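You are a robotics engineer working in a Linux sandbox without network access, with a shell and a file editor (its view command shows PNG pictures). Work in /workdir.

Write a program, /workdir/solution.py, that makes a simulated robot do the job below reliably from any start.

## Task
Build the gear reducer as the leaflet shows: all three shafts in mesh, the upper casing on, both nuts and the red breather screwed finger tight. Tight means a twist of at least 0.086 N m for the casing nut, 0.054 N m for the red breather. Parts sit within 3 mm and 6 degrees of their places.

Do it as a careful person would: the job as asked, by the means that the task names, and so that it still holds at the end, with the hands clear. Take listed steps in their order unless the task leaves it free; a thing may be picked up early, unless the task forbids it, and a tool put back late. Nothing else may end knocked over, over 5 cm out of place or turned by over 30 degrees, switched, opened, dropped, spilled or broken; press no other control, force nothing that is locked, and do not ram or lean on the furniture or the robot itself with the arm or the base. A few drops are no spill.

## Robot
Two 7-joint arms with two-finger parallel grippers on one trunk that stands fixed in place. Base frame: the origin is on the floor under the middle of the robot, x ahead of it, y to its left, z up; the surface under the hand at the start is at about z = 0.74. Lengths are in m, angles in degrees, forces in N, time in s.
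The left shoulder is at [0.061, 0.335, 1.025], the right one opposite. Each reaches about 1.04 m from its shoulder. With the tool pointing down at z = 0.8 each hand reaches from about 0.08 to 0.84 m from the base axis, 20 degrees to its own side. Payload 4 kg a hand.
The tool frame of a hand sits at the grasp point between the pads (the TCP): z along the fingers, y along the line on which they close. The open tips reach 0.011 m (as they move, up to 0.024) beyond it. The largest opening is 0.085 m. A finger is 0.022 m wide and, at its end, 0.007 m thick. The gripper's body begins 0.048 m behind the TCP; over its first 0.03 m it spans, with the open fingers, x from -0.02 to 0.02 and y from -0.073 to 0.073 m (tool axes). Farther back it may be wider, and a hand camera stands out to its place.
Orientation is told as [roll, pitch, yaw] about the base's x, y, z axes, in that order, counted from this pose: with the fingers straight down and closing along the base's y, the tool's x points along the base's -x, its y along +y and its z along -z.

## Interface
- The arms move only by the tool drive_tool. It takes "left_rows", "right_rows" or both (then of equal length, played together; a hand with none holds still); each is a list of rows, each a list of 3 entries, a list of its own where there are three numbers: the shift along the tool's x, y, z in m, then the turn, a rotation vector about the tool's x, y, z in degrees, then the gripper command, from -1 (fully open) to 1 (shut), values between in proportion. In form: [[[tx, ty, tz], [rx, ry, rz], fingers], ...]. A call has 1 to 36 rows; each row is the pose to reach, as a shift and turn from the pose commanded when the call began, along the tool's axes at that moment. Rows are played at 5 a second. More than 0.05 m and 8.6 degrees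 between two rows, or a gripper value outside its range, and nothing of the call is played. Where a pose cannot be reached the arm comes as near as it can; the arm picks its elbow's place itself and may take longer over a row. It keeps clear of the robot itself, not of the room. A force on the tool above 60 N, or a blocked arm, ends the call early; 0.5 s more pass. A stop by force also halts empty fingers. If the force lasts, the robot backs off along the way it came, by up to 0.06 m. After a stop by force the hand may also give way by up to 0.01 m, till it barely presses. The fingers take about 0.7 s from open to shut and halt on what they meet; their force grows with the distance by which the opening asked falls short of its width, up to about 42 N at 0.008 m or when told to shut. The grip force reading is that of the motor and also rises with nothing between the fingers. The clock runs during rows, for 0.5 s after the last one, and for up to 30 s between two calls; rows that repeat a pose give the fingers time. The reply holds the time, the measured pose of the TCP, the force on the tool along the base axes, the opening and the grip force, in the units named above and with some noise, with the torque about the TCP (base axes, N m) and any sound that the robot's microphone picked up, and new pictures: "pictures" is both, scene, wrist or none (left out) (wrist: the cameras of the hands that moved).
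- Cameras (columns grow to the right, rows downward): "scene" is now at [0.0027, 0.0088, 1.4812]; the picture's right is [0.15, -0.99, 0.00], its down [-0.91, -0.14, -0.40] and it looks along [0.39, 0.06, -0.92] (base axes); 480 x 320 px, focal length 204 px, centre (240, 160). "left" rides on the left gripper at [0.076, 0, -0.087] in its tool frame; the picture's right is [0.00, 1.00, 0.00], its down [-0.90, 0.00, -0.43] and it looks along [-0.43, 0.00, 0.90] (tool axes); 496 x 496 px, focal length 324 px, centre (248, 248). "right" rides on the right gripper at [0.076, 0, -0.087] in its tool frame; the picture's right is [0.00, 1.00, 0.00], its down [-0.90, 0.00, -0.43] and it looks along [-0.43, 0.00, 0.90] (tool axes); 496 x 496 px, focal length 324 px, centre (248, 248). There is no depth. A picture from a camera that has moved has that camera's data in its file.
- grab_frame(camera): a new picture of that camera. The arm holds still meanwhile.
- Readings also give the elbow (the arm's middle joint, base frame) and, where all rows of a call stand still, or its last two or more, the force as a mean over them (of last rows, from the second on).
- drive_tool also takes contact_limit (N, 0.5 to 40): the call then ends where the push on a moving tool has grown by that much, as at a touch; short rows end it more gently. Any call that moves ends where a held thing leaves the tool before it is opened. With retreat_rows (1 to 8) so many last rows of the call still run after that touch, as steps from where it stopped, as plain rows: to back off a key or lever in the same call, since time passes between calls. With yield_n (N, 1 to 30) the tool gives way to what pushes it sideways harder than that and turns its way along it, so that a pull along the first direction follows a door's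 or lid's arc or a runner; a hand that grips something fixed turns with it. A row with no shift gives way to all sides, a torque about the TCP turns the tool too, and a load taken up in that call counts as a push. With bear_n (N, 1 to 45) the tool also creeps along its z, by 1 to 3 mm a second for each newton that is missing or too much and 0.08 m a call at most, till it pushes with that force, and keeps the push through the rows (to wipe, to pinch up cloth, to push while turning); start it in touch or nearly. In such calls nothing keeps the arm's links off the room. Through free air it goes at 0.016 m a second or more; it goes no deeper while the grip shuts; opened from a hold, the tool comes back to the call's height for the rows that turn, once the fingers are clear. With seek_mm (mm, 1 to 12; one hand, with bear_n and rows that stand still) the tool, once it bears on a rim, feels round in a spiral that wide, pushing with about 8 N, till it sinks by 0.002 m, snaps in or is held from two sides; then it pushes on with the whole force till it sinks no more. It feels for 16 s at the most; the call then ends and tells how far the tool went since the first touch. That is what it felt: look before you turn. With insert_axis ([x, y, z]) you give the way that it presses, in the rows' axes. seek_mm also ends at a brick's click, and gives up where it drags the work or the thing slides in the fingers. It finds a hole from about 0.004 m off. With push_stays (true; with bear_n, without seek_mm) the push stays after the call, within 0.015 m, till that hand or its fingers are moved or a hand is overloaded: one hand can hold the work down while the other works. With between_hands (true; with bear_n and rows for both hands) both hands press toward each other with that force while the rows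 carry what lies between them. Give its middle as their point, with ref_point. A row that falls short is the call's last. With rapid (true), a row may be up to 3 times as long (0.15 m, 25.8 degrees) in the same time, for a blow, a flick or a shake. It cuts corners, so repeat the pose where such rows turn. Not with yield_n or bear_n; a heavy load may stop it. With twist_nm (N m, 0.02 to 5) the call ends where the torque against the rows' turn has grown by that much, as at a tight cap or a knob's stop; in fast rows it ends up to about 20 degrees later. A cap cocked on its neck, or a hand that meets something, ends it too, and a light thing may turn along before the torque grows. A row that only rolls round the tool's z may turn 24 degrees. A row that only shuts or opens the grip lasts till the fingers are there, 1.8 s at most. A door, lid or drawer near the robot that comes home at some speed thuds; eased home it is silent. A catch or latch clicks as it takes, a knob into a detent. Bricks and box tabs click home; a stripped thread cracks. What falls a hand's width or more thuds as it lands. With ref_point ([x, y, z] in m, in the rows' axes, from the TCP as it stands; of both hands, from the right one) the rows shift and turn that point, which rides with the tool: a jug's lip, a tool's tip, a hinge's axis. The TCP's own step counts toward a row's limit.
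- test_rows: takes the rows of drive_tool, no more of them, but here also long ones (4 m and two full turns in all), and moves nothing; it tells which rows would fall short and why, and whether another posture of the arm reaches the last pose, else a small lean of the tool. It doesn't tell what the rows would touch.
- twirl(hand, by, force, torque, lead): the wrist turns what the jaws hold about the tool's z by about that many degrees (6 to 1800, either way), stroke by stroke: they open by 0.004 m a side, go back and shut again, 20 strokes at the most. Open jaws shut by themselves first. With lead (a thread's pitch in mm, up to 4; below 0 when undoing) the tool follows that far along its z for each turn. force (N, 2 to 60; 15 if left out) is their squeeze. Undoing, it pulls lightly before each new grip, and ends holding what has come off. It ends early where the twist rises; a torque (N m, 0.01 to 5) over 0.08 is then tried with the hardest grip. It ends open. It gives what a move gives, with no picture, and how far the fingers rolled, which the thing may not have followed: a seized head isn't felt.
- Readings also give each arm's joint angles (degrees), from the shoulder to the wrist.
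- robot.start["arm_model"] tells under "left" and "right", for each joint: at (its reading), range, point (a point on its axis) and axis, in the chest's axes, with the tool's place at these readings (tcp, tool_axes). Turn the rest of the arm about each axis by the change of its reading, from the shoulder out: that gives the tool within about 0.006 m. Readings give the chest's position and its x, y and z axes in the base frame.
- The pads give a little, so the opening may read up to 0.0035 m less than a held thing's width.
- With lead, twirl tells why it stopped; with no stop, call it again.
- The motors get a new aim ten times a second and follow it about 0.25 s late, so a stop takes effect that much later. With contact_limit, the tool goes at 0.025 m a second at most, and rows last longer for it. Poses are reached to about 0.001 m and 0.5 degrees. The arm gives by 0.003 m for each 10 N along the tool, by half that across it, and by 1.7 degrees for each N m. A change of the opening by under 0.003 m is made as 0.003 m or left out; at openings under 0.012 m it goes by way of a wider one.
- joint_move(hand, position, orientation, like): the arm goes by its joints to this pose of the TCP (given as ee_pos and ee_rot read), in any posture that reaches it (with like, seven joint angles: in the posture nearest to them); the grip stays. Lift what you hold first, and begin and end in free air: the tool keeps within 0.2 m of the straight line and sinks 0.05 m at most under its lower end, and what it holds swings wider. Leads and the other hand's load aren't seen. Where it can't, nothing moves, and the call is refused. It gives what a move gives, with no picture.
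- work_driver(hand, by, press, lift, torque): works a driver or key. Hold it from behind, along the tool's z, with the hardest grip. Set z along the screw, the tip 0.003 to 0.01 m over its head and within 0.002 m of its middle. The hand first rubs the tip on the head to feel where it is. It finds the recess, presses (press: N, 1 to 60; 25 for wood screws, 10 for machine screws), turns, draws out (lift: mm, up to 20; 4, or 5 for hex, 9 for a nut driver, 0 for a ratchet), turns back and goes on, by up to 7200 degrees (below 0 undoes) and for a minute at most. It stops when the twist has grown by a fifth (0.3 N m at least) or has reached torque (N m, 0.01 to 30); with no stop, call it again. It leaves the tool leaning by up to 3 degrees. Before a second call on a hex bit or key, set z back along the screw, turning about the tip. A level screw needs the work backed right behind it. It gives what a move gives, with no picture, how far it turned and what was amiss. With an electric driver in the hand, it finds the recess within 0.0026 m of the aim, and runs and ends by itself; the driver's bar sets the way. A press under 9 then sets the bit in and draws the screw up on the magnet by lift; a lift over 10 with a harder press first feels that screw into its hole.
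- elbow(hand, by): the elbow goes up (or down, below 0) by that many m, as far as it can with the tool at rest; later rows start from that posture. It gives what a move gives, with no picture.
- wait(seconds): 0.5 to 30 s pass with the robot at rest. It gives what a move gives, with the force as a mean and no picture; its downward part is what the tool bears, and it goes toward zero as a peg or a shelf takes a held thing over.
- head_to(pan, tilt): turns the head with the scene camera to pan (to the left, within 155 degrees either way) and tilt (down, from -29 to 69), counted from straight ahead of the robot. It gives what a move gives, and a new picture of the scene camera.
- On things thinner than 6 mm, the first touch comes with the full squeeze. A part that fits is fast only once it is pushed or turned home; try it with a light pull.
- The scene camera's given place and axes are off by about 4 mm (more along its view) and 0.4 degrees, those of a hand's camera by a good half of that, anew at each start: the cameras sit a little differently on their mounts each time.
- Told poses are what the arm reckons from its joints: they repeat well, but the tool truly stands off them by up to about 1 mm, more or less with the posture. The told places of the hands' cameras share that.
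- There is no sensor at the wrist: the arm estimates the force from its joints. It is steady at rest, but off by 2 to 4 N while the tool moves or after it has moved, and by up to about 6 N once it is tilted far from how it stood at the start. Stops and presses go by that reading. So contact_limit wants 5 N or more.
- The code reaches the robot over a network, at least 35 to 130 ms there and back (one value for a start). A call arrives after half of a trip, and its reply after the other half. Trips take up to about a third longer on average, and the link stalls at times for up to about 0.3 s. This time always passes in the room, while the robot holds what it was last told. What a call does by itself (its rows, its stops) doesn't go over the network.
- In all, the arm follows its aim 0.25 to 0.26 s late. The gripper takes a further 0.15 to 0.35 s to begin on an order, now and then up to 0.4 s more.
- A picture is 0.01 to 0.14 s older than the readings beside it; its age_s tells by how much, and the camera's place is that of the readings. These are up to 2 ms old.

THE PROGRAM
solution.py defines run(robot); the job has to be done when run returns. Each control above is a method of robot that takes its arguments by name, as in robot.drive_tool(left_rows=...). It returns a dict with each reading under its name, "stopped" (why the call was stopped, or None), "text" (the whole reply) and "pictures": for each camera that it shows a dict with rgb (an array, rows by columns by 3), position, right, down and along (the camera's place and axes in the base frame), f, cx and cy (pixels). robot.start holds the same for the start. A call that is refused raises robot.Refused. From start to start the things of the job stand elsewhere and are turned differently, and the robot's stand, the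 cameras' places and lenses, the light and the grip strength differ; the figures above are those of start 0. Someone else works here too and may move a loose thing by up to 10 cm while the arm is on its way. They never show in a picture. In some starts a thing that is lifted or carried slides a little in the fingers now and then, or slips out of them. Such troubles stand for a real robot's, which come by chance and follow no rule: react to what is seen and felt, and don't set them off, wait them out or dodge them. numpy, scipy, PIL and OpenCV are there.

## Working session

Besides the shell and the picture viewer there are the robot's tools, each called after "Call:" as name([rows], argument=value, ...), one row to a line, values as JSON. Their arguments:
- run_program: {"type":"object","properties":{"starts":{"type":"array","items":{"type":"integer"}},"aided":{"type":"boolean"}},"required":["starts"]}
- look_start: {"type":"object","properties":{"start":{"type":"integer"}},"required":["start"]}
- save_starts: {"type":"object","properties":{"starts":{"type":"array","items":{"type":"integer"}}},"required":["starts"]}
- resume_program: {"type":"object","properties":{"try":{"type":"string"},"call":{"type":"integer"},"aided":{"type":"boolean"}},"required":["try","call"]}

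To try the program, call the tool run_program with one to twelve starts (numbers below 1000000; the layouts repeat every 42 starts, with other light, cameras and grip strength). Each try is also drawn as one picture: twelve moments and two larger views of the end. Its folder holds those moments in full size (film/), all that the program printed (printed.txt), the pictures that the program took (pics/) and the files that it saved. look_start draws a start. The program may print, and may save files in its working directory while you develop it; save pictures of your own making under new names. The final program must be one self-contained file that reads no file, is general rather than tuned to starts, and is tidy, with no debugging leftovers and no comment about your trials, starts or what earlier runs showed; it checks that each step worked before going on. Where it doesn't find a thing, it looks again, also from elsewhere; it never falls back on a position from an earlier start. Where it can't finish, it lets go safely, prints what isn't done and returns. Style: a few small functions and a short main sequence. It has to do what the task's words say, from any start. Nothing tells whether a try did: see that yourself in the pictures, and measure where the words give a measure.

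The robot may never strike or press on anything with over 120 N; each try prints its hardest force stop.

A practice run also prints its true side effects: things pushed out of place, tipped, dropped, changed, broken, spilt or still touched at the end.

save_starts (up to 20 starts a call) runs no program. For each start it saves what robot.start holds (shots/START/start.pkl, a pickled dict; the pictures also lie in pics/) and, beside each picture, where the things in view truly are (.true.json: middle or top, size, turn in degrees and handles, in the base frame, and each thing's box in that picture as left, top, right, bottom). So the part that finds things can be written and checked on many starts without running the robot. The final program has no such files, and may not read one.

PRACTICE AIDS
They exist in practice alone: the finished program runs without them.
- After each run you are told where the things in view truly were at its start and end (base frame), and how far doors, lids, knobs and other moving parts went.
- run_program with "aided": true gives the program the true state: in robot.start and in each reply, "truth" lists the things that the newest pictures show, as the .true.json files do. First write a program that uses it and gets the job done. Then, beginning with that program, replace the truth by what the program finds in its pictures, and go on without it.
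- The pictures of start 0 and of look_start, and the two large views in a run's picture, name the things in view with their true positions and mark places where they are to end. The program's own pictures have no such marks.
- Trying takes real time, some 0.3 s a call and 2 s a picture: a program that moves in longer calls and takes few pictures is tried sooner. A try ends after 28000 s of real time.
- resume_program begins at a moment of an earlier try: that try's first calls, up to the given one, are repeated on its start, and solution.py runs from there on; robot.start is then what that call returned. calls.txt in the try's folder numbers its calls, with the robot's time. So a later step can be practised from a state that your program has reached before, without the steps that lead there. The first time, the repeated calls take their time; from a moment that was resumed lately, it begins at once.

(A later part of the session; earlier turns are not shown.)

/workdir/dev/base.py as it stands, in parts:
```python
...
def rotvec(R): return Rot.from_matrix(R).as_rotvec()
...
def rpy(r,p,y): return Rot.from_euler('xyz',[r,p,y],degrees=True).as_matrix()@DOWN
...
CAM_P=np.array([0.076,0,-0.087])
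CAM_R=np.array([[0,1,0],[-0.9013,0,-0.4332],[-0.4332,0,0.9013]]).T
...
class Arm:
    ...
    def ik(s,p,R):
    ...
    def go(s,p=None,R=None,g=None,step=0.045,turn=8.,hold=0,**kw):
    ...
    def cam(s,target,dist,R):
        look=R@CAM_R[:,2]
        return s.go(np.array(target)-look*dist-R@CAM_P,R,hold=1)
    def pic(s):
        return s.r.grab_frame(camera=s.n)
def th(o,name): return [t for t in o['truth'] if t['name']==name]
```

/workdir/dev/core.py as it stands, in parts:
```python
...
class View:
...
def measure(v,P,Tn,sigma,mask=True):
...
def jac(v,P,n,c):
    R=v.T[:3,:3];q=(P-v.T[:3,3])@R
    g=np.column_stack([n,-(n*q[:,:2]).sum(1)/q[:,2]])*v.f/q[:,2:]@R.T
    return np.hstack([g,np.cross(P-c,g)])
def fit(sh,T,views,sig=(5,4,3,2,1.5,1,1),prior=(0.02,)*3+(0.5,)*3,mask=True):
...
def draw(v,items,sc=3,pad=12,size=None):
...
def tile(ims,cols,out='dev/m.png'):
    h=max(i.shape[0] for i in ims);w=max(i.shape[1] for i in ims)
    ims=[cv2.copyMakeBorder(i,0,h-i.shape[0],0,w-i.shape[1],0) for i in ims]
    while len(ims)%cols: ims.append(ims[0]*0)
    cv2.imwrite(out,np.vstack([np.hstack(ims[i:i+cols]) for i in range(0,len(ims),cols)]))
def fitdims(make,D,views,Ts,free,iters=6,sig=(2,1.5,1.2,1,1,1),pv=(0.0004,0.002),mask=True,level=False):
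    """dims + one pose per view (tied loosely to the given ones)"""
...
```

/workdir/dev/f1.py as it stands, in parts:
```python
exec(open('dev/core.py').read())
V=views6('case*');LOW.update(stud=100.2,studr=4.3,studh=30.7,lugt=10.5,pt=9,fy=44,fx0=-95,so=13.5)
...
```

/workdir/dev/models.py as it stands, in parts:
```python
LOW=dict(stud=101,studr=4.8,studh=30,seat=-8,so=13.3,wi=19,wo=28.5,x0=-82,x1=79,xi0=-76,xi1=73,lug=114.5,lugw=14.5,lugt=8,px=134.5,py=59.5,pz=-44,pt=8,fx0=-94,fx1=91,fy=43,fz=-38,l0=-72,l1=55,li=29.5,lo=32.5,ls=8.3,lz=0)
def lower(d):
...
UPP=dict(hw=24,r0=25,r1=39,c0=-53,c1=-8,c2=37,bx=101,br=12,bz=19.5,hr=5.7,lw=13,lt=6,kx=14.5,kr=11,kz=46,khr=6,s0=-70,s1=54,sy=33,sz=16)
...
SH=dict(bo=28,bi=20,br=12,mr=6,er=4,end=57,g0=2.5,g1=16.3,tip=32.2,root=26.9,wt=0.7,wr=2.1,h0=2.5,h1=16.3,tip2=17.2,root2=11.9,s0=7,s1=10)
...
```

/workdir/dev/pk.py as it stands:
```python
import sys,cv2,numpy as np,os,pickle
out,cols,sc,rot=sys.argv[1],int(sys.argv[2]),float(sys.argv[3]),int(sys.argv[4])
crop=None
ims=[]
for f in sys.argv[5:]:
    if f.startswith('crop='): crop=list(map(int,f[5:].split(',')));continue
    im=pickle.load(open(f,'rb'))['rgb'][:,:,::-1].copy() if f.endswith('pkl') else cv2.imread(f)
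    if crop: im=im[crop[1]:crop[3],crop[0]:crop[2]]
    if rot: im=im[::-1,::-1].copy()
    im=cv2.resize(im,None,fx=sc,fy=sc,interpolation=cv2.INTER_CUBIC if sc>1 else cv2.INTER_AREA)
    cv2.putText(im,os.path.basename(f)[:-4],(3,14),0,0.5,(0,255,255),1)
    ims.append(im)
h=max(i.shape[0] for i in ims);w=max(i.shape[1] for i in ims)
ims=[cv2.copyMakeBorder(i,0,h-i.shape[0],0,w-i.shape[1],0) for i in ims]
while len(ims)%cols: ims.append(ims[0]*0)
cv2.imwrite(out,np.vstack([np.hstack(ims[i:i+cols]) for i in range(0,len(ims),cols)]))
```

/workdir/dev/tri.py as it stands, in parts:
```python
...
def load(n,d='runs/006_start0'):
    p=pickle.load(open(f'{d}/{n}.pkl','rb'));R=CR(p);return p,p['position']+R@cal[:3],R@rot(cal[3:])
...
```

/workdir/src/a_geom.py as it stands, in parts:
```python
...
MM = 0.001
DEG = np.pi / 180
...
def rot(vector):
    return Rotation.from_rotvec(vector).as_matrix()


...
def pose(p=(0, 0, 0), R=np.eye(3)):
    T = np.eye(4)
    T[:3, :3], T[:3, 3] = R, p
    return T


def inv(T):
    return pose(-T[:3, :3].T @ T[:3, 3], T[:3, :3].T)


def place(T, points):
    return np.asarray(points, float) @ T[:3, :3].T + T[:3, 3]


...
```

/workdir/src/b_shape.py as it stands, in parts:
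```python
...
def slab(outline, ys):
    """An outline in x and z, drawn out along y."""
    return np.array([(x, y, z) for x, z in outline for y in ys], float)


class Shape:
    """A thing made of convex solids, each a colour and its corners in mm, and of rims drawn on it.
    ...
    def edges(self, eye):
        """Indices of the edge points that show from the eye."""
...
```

View /workdir/dev/m.png

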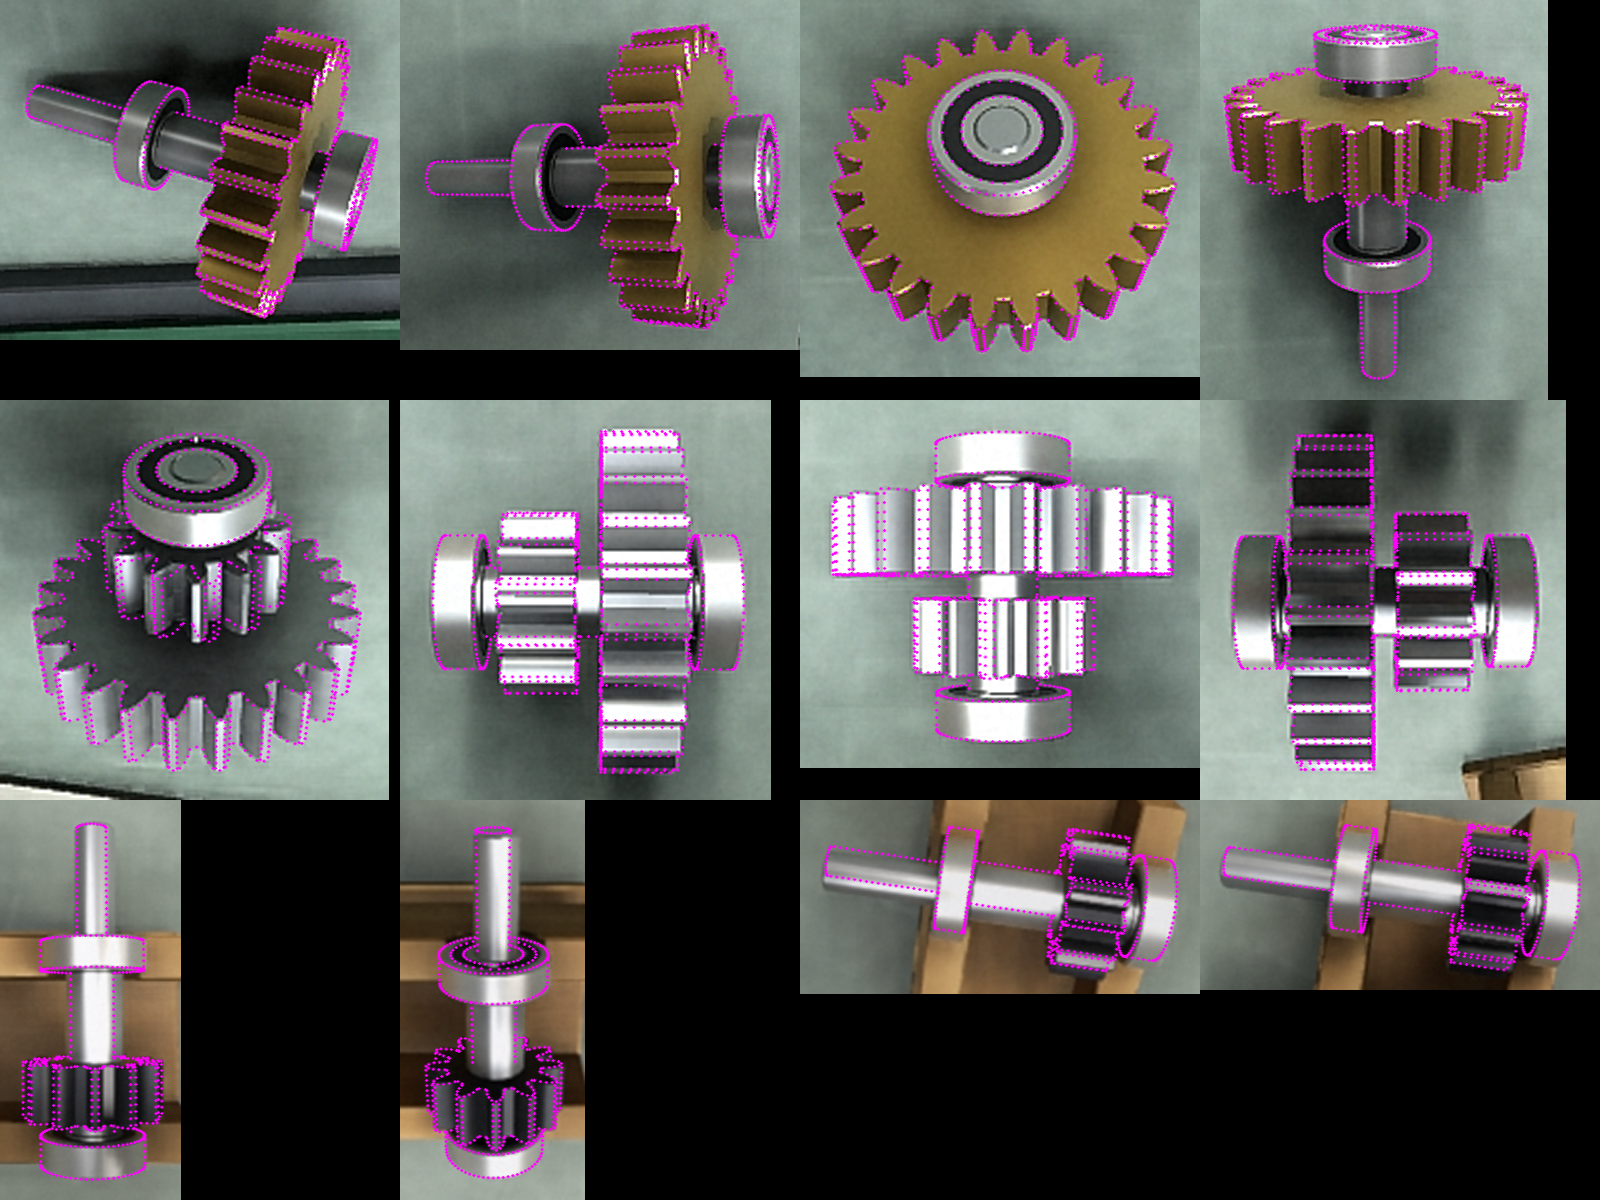

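```bash
cd /workdir; cat dev/base.py > solution.py; cat >> solution.py <<'E'
def run(robot):
    L=Arm(robot,'left');R=Arm(robot,'right')
    truth=robot.start['truth']
    def shot(name,t,d,Rm,A):
        p=np.array(t)-Rm@CAM_R[:,2]*d-Rm@CAM_P
        q,e=A.ik(p,Rm)
        if e>0.002 or (np.abs(q)>A.lim-0.05).any(): print(name,'skip',np.degrees(q).round(),e);return
        if np.linalg.norm(rotvec(A.R.T@Rm))>0.8 or np.linalg.norm(p-A.p)>0.1:
            A.go([A.p[0],A.p[1],max(0.9,A.p[2])])
            A.go([p[0],p[1],max(0.9,p[2])],Rm)
        o=A.cam(t,d,Rm)
        return save(name,A)
    def save(name,A):
        o=A.pic();p=o['pictures'][A.n];p['tcp']=A.mp;p['R']=A.mR;p['w']=A.w;p['truth']=o['truth']
        pickle.dump(p,open(name+'.pkl','wb'));return o
    b=np.array(th(robot.start,'plug block')[0]['centre'])
    k=np.array([b[0]+0.035,b[1]+0.32,0.78])
    L.go([0.35,0.45,1.05])
    for A,s in ((R,-1),(L,1)):
        for y in (0,90,180):
            for t in (15,-15):
                shot(f'{A.n}_case{y}_{t}',k,0.22,rpy(0,t,s*y),A)
        if A is R:
            for j in range(3):
                t=th({'truth':truth},'red breather')[0]
                o=shot(f'right_bre{j}_far',t['centre'],0.25,rpy(0,0,-60-90*j),A)
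                if o and th(o,'red breather'): truth=o['truth'];t=th(o,'red breather')[0]
                shot(f'right_bre{j}_0',t['centre'],0.14,rpy(0,0,-60-90*j),A)
                shot(f'right_bre{j}_1',t['centre'],0.14,rpy(0,22,-60-90*j),A)
        else:
            t=th(robot.start,'pinion shaft')[0]
            for j in range(3):
                shot(f'left_pin{j}_0',t['centre'],0.16,rpy(0,0,t['yaw']+90+90*j),A)
                shot(f'left_pin{j}_1',t['centre'],0.16,rpy(0,22,t['yaw']+90+90*j),A)
            t=th(robot.start,'shaft rest')[0]
            for j in range(2):shot(f'left_rest{j}',t['centre'],0.24,rpy(0,0,t['yaw']+90+90*j),A)
        A.go([A.p[0],A.p[1],0.95])
        A.go([b[0]-0.05,b[1]+0.32+s*0.45,0.9],rpy(0,0,s*20))
        for g in (-1,-0.6,-0.3,0,0.3,0.6,1):
            A.go(g=g,hold=2);save(f'{A.n}_fing{g}',A);print(g,A.w,A.o[A.n+'_grip_force'])
        A.go(g=-1,hold=2)
E
```

```text
(no output)
```

Call:
run_program(starts=[3,7,20], aided=true)

```text
start 3: the program ran to its end; ended at 163 s after 132 calls; force stops 0; side effects: none; picture: runs/007_start3/film.png
truly, at the start (base frame, m): output shaft middle [0.595, 0.126, 0.762], turned -80.0 degrees; countershaft middle [0.291, 0.148, 0.772], turned 77.0 degrees; pinion shaft middle [0.408, 0.299, 0.782], turned -82.0 degrees; upper casing middle [0.282, -0.085, 0.764], turned -96.0 degrees; casing nut middle [0.485, -0.375, 0.745], turned 68.0 degrees; red breather middle [0.537, -0.07, 0.75], turned -92.0 degrees; shaft rest middle [0.433, 0.224, 0.758], turned -82.0 degrees; plug block middle [0.395, -0.38, 0.746], turned -90.0 degrees
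truly, at the end (base frame, m): output shaft middle [0.595, 0.126, 0.762], turned -80.0 degrees; countershaft middle [0.291, 0.148, 0.772], turned 77.0 degrees; pinion shaft middle [0.408, 0.299, 0.782], turned -82.0 degrees; upper casing middle [0.282, -0.085, 0.764], turned -96.0 degrees; casing nut middle [0.485, -0.375, 0.745], turned 68.0 degrees; casing nut middle [0.272, -0.368, 0.745], turned 92.0 degrees; plug block middle [0.395, -0.38, 0.746], turned -90.0 degrees; shaft rest middle [0.433, 0.224, 0.758], turned -82.0 degrees
-1 0.0853 0.0
-0.6 0.0684 0.1
-0.3 0.0551 0.1
0 0.0425 0.1
0.3 0.0299 0.1
0.6 0.0173 0.0
1 0.0 21.8
left_pin2_1 skip [ -28.   30.  -55.  146.   99.   34. -122.] 5.9700740245860155e-05
-1 0.0853 0.0
-0.6 0.0684 0.0
-0.3 0.0551 0.1
0 0.0425 0.1
0.3 0.0302 0.1
0.6 0.0173 0.0
1 0.0 20.9

start 7: the program ran to its end; ended at 157 s after 126 calls; force stops 0; side effects: none; picture: runs/007_start7/film.png
truly, at the start (base frame, m): output shaft middle [0.616, 0.028, 0.762], turned 102.0 degrees; countershaft middle [0.62, 0.153, 0.772], turned -61.0 degrees; pinion shaft middle [0.38, 0.437, 0.782], turned -90.0 degrees; upper casing middle [0.601, -0.238, 0.764], turned -111.0 degrees; casing nut middle [0.329, 0.067, 0.745], turned 159.0 degrees; casing nut middle [0.346, -0.076, 0.745], turned 161.0 degrees; red breather middle [0.361, -0.189, 0.75], turned -94.0 degrees; shaft rest middle [0.393, 0.359, 0.758], turned -90.0 degrees; plug block middle [0.445, -0.28, 0.746], turned -90.0 degrees; leaflet middle [0.834, 0.171, 0.873], turned -84.0 degrees
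truly, at the end (base frame, m): output shaft middle [0.616, 0.028, 0.762], turned 102.0 degrees; countershaft middle [0.62, 0.153, 0.772], turned -61.0 degrees; pinion shaft middle [0.38, 0.437, 0.782], turned -90.0 degrees; upper casing middle [0.601, -0.238, 0.764], turned -111.0 degrees; red breather middle [0.361, -0.189, 0.75], turned -94.0 degrees; shaft rest middle [0.393, 0.359, 0.758], turned -90.0 degrees; plug block middle [0.445, -0.28, 0.746], turned -90.0 degrees
right_bre1_1 skip [ -15.   47.  -55.  153.  128.   45. -121.] 1.2371444979736128e-06
right_bre2_1 skip [  13.   52.  -55.  123.   70.   66. -175.] 3.822494417302915e-05
-1 0.0852 0.0
-0.6 0.0684 0.0
-0.3 0.0552 0.0
0 0.0424 0.1
0.3 0.0304 0.0
0.6 0.0173 0.0
1 0.0 26.9
left_pin2_1 skip [-73.  29. -55. 147. 110.  15. -83.] 7.517714142062462e-05
-1 0.0852 0.0
-0.6 0.0684 0.1
-0.3 0.0552 0.1
0 0.0424 0.0
0.3 0.0293 0.0
0.6 0.0173 0.0
1 0.0 26.0

start 20: the program ran to its end; ended at 163 s after 134 calls; force stops 0; side effects: none; picture: runs/007_start20/film.png
truly, at the start (base frame, m): output shaft middle [0.572, -0.126, 0.762], turned -154.0 degrees; countershaft middle [0.33, 0.205, 0.772], turned -12.0 degrees; pinion shaft middle [0.486, 0.318, 0.782], turned -101.0 degrees; upper casing middle [0.551, -0.322, 0.764], turned -176.0 degrees; casing nut middle [0.527, 0.019, 0.745], turned -6.0 degrees; casing nut middle [0.331, -0.134, 0.745], turned 94.0 degrees; red breather middle [0.54, -0.209, 0.75], turned 59.0 degrees; shaft rest middle [0.485, 0.239, 0.758], turned -101.0 degrees; plug block middle [0.395, -0.38, 0.746], turned -90.0 degrees; leaflet middle [0.762, -0.022, 0.873], turned -93.0 degrees
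truly, at the end (base frame, m): output shaft middle [0.572, -0.126, 0.762], turned -154.0 degrees; countershaft middle [0.33, 0.205, 0.772], turned -12.0 degrees; pinion shaft middle [0.486, 0.318, 0.782], turned -101.0 degrees; upper casing middle [0.551, -0.322, 0.764], turned -176.0 degrees; plug block middle [0.395, -0.38, 0.746], turned -90.0 degrees; shaft rest middle [0.485, 0.239, 0.758], turned -101.0 degrees
-1 0.0853 0.1
-0.6 0.0684 0.1
-0.3 0.0551 0.1
0 0.0423 0.0
0.3 0.0299 0.1
0.6 0.0171 0.0
1 0.0 28.8
-1 0.0853 0.1
-0.6 0.0684 0.0
-0.3 0.0551 0.0
0 0.0423 0.0
0.3 0.0304 0.0
0.6 0.0171 0.1
1 0.0 27.6
```

```bash
cd /workdir/runs/007_start7; P="python3 ../../dev/pk.py"; $P ../../dev/m.png 4 0.8 0 right_fing-1.pkl right_fing-0.3.pkl right_fing0.6.pkl right_fing1.pkl right_case0_15.pkl left_case90_15.pkl left_rest0.pkl left_rest1.pkl; cd ../..; python3 - <<'E'
import pickle,cv2,numpy as np
ims=[]
for g,x in (('-1',0),('0.6',60)):
    im=pickle.load(open(f'runs/007_start7/right_fing{g}.pkl','rb'))['rgb'][270:496,x:x+260,::-1]
    im=cv2.resize((255*(im/255.)**0.45).astype(np.uint8),None,fx=3.2,fy=3.2,interpolation=cv2.INTER_CUBIC);ims.append(im)
cv2.imwrite('dev/m2.png',np.hstack(ims))
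E
```

```text
(no output)
```

View /workdir/dev/m.png

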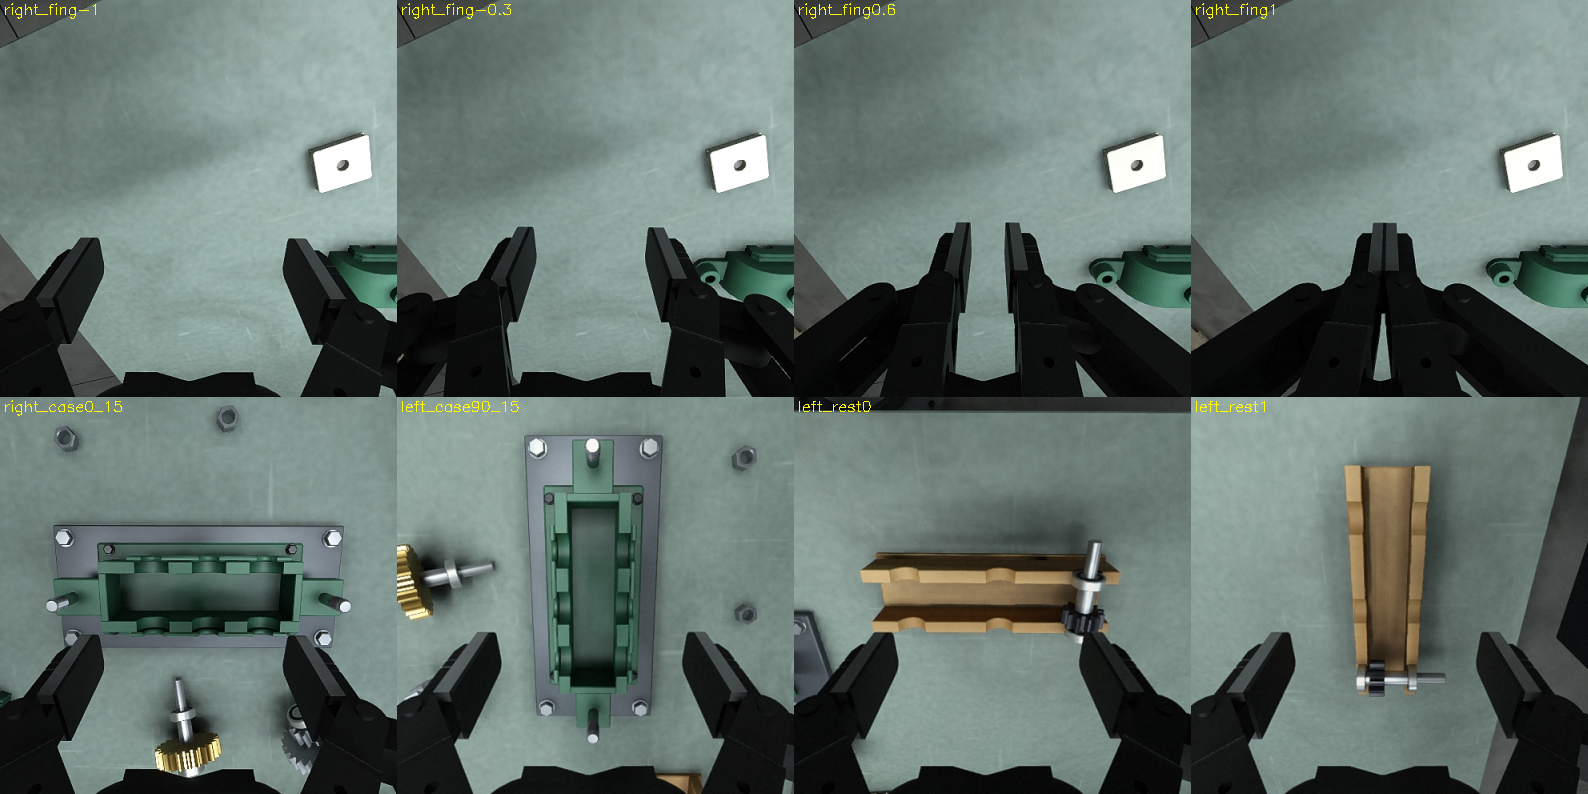

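View /workdir/dev/m2.png

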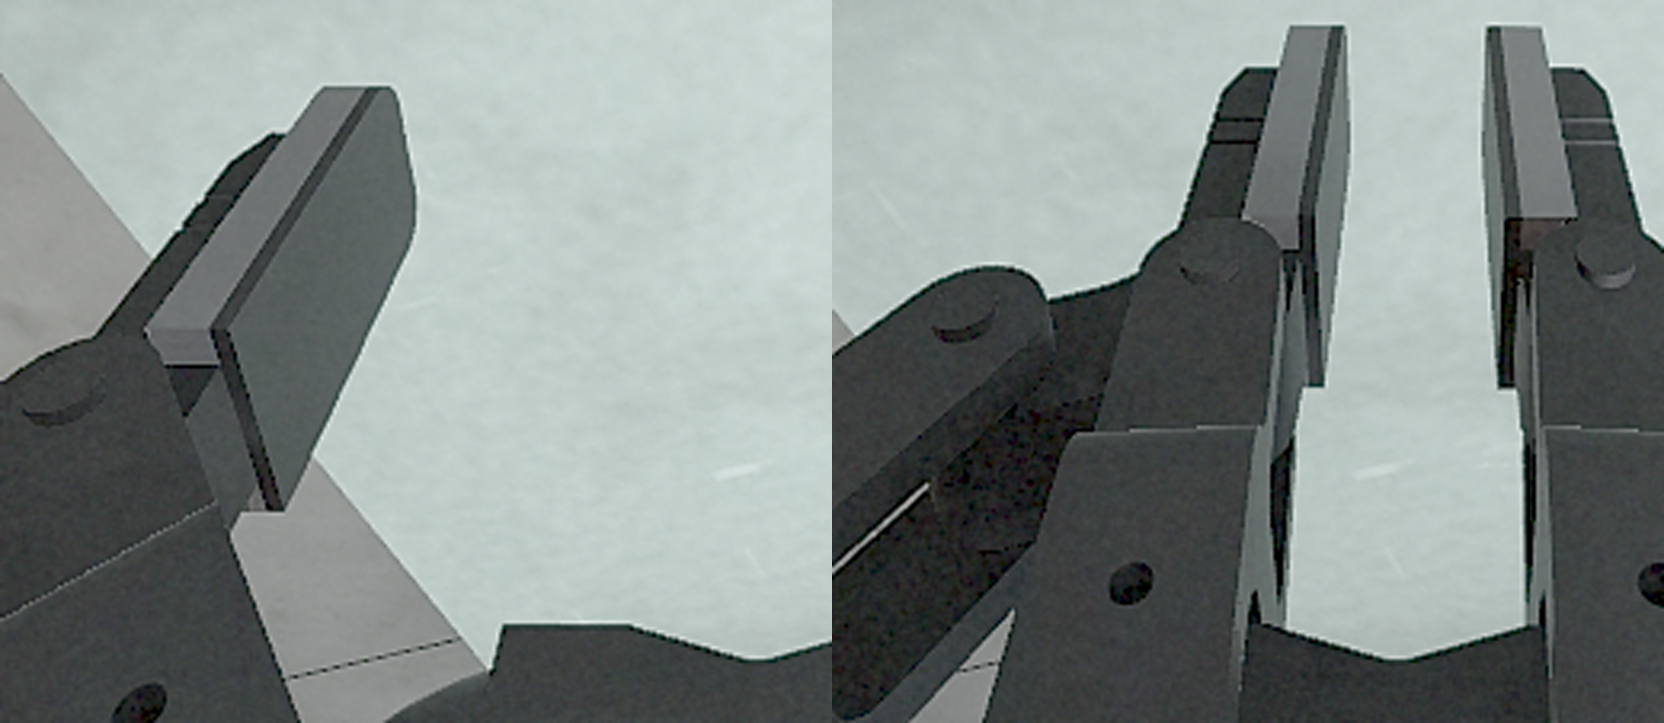

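```bash
cd /workdir; cat >> dev/models.py <<'E'
LOW.update(stud=100,studr=4.0,studh=30.9,seat=-8,so=13.5,wi=19.2,wo=28.3,xi0=-76.4,lug=114.9,lugw=14.8,lugt=10.6,px=134,py=59.8,pz=-43.4,pt=9,fx0=-96,fx1=91.3,fy=44,fz=-38.4,l1=56,li=29.8,lo=32.3,ls=8,lz=0.4)
UPP.update(hw=23.75,r0=24.5,r1=38.75,c0=-55,c1=-8.9,c2=37.7,bx=100,br=11.8,bz=20.9,hr=5.7,lw=13.9,lt=6.4,kx=14,kr=10.4,kz=46.6,khr=5.7,s0=-71.4,s1=55.2,sz=17.3)
SH.update(bo=27.6,bi=20.3,br=12.9,mr=6.9,er=4.4,end=58.3,g0=2.2,g1=15.8,h0=2.2,h1=15.8,tip=32.3,root=26.9,wt=0.7,wr=2.25,s0=7.1,s1=10.55)
HAND=dict(px=11,tip=11,plen=37.5,th=7.5,cr=2.0,dy=0,mz=-48.5,mx=30,my=17,vy=7,vz=2.5)
def hand(d,w=85.2):
    d=type('D',(),d)
    adv=np.sqrt(57.5**2-(37-(85-w)/2)**2)-44
    t=d.tip+adv
    out=[(s*x,z) for s in(-1,1) for x,z in ((d.px,t-d.plen),(d.px,t-d.cr),(d.px-0.3*d.cr,t-0.3*d.cr),(d.px-d.cr,t))]
    S=[('black',slab(out,(s*(w/2+d.dy),s*(w/2+d.th)))) for s in(-1,1)]
    return Shape(S,step=MM)
E
cat > dev/f2.py <<'E'
exec(open('dev/core.py').read())
import glob
def calib(sh,T,raws,cal=np.zeros(6),sig=(6,5,4,3,2,1.5,1,1,1)):
    V=[View(p) for p in raws];T0=[v.T for v in V]
    for s in sig:
        H=np.diag(1/np.array([1,1,1,1e-5,1e-5,1]+[0.01]*3+[0.02]*3)**2);b=np.zeros(12)
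        for v,U in zip(V,T0):
            v.T=U@pose(cal[:3],rot(cal[3:]))
            i=sh.edges(place(inv(T),v.T[:3,3]));P=place(T,sh.points[i])
            uv,n,d,w,ok=measure(v,P,sh.tangents[i]@T[:3,:3].T,s);J=jac(v,P,n,T[:3,3]);J2=-jac(v,P,n,v.T[:3,3])
            R=v.T[:3,:3];JJ=np.hstack([J,J2[:,:3]@R,J2[:,3:]@R]);H+=(JJ.T*w)@JJ/s**2;b+=(JJ.T*w)@d/s**2
        x=np.linalg.solve(H,b);T=pose(T[:3,3]+x[:3],rot(x[3:6])@T[:3,:3]);cal=cal+x[6:]
    return T,cal,w[ok].mean()
sh=lower(LOW);out={}
for st,b in ((0,None),(3,(0.395,-0.38)),(7,(0.445,-0.28)),(20,(0.395,-0.38))):
    for h in ('right','left'):
        raws=[pickle.load(open(f,'rb')) for f in sorted(glob.glob(f'runs/007_start{st}/{h}_case*.pkl' if st else 'runs/006_start0/case*.pkl'))]
        if st==0 and h=='left':continue
        if h=='right':
            v=View(raws[1]);L=np.log(v.rgb+8.);g=L[...,1]-L[...,0];m=(g>0.3)&v.ok
            n,lab,stt,c=cv2.connectedComponentsWithStats(m.astype(np.uint8));k=1+stt[1:,4].argmax();d=v.T[:3,:3]@np.r_[(c[k]-248)/v.f,1];c=v.T[:3,3]+d*(0.77-v.T[2,3])/d[2]
            if st==0:c=[0.48,-0.057]
            T,s=max((fit(sh,pose([c[0]+dx,c[1]+dy,0.793],rot(Z*(a-90)*DEG)),[v],prior=(.02,.02,.003,.001,.001,.3),sig=(8,6,4,3,2,1.5)) for dx in(-.007,0,.007) for dy in (-.007,0,.007) for a in(-6,0,6)),key=lambda r:r[1])
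            T=pose(T[:3,3],rot(Z*rotvec(T[:3,:3])[2]))
        T,cal,s=calib(sh,T,raws);out[st,h]=(T,cal)
        print(st,h,T[:3,3].round(4),np.degrees(rotvec(T[:3,:3])).round(2),(cal[:3]*1e3).round(2),np.degrees(cal[3:]).round(3),round(s,2))
pickle.dump(out,open('dev/cals.pkl','wb'))
E
python3 dev/f2.py
```

```text
0 right [ 0.4805 -0.0572  0.7925] [  0.     0.   -90.04] [ 1.11  0.73 -3.01] [-0.149 -0.14   0.134] 0.68
3 right [ 0.3137 -0.0895  0.8132] [  0.    -0.   -89.89] [-1.99  3.56 -0.83] [ 0.556  0.236 -0.112] 0.19
3 left [ 0.3164 -0.0875  0.817 ] [ -0.    -0.   -91.45] [5.63 3.77 3.08] [ 0.301 -1.213  1.062] 0.27
7 right [0.4803 0.0417 0.7924] [ -0.     0.   -90.32] [2.7  0.2  0.52] [-0.015 -0.031 -0.056] 0.69
7 left [0.4804 0.0423 0.7932] [ -0.     0.   -90.16] [1.45 1.55 1.66] [-0.024  0.095  0.054] 0.67
20 right [ 0.4297 -0.0638  0.7926] [ -0.    0.  -90.2] [-0.27 -0.57 -1.15] [-0.054  0.066  0.214] 0.44
20 left [ 0.4309 -0.0584  0.7934] [ -0.    -0.   -89.92] [-0.13  0.57 -2.53] [-0.536 -0.241 -0.535] 0.63
```

```bash
cd /workdir; python3 - <<'E'
s=open('dev/f2.py').read()
a=s.index("        if h=='right':");b=s.index("        T,cal,s=calib")
s=s[:a]+"        b=b or (0.445,-0.38);T=pose([b[0]+0.0355,b[1]+0.3225,0.793],rot(-Z*90*DEG))\n"+s[b:]
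s=s.replace("sig=(6,5,4,3,2,1.5,1,1,1)","sig=(6,6,5,4,4,3,3,2,2,1.5,1,1,1)")
s+='''
V=[];Ts=[]
for (st,h),(T,cal) in out.items():
    if st==0: continue
    for f in sorted(glob.glob(f'runs/007_start{st}/{h}_case*.pkl'))[:2]+[f'runs/007_start{st}/{h}_fing-1.pkl']:
        p=pickle.load(open(f,'rb'));V.append(View(p,cal));Ts.append(pose(p['tcp'],p['R']))
        if f.endswith('-1.pkl'): print((inv(Ts[-1])@View(p).T).round(4)[:3].ravel())
sh=hand(HAND)
D,T2=fitdims(hand,HAND,V,Ts,list(HAND)[:6],pv=(0.0001,0.0005),mask=False,sig=(3,2,1.5,1))
for a,b in zip(Ts[2::3],T2[2::3]):
    d=inv(a)@b;print((d[:3,3]*1e3).round(2),np.degrees(rotvec(d[:3,:3])).round(2))
sh=hand(D);tile([draw(V[i],[(sh,T2[i])],size=1500) for i in (2,8)],1)
'''
open('dev/f2.py','w').write(s)
E
python3 dev/f2.py
```

```text
0 right [ 0.4805 -0.0572  0.7925] [  0.     0.   -90.04] [ 1.11  0.73 -3.01] [-0.147 -0.141  0.134] 0.68
3 right [ 0.4307 -0.0579  0.7925] [ -0.    -0.   -90.01] [ 0.37 -1.49  2.7 ] [-0.058 -0.165  0.014] 0.68
3 left [ 0.4301 -0.058   0.7929] [ -0.    -0.   -89.98] [ 0.02 -1.24 -0.83] [-0.123  0.222 -0.042] 0.72
7 right [0.4803 0.0417 0.7924] [ -0.     0.   -90.32] [2.69 0.21 0.52] [-0.013 -0.028 -0.061] 0.69
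7 left [0.4804 0.0422 0.7932] [  0.     0.   -90.15] [1.45 1.54 1.67] [-0.026  0.095  0.053] 0.67
20 right [ 0.4296 -0.0585  0.7929] [ -0.    -0.   -90.27] [ 0.18 -0.45 -0.98] [-0.067 -0.074  0.249] 0.61
20 left [ 0.4309 -0.0584  0.7934] [ -0.    -0.   -89.91] [-0.17  0.68 -2.53] [-0.504 -0.232 -0.544] 0.63
[ 8.000e-04 -9.019e-01 -4.319e-01  7.530e-02  1.000e+00  1.200e-03
 -7.000e-04  4.000e-04  1.200e-03 -4.319e-01  9.019e-01 -8.620e-02]
[-1.000e-04 -9.024e-01 -4.308e-01  7.560e-02  1.000e+00  2.000e-04
 -5.000e-04  2.000e-04  5.000e-04 -4.308e-01  9.024e-01 -8.690e-02]
[-2.100e-03 -9.020e-01 -4.317e-01  7.530e-02  1.000e+00 -2.200e-03
 -3.000e-04  0.000e+00 -7.000e-04 -4.317e-01  9.020e-01 -8.630e-02]
[-8.000e-04 -9.024e-01 -4.309e-01  7.520e-02  1.000e+00 -6.000e-04
 -5.000e-04  1.000e-04  1.000e-04 -4.309e-01  9.024e-01 -8.720e-02]
[-2.300e-03 -9.022e-01 -4.312e-01  7.600e-02  1.000e+00 -1.800e-03
 -1.500e-03 -4.000e-04  6.000e-04 -4.312e-01  9.022e-01 -8.620e-02]
[-1.900e-03 -9.033e-01 -4.290e-01  7.550e-02  1.000e+00 -1.400e-03
 -1.400e-03 -3.000e-04  7.000e-04 -4.290e-01  9.033e-01 -8.700e-02]
{'px': 12.07, 'tip': 13.16, 'plen': 38.59, 'th': 5.86, 'cr': 7.69, 'dy': 0.63, 'mz': -48.5, 'mx': 30.0, 'my': 17.0, 'vy': 7.0, 'vz': 2.5} 0.425 [ 0.3824 -0.0601  0.8822]
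[-0.02  0.21 -0.03] [ 0.    0.   -0.01]
[0.04 0.12 0.02] [-0. -0. -0.]
[-0.11  0.09  0.01] [ 0.  0. -0.]
[-0.09 -0.02 -0.01] [-0.  0.  0.]
[ 0.   -0.06  0.01] [0. 0. 0.]
[ 0.03 -0.08  0.  ] [-0. -0.  0.]
```

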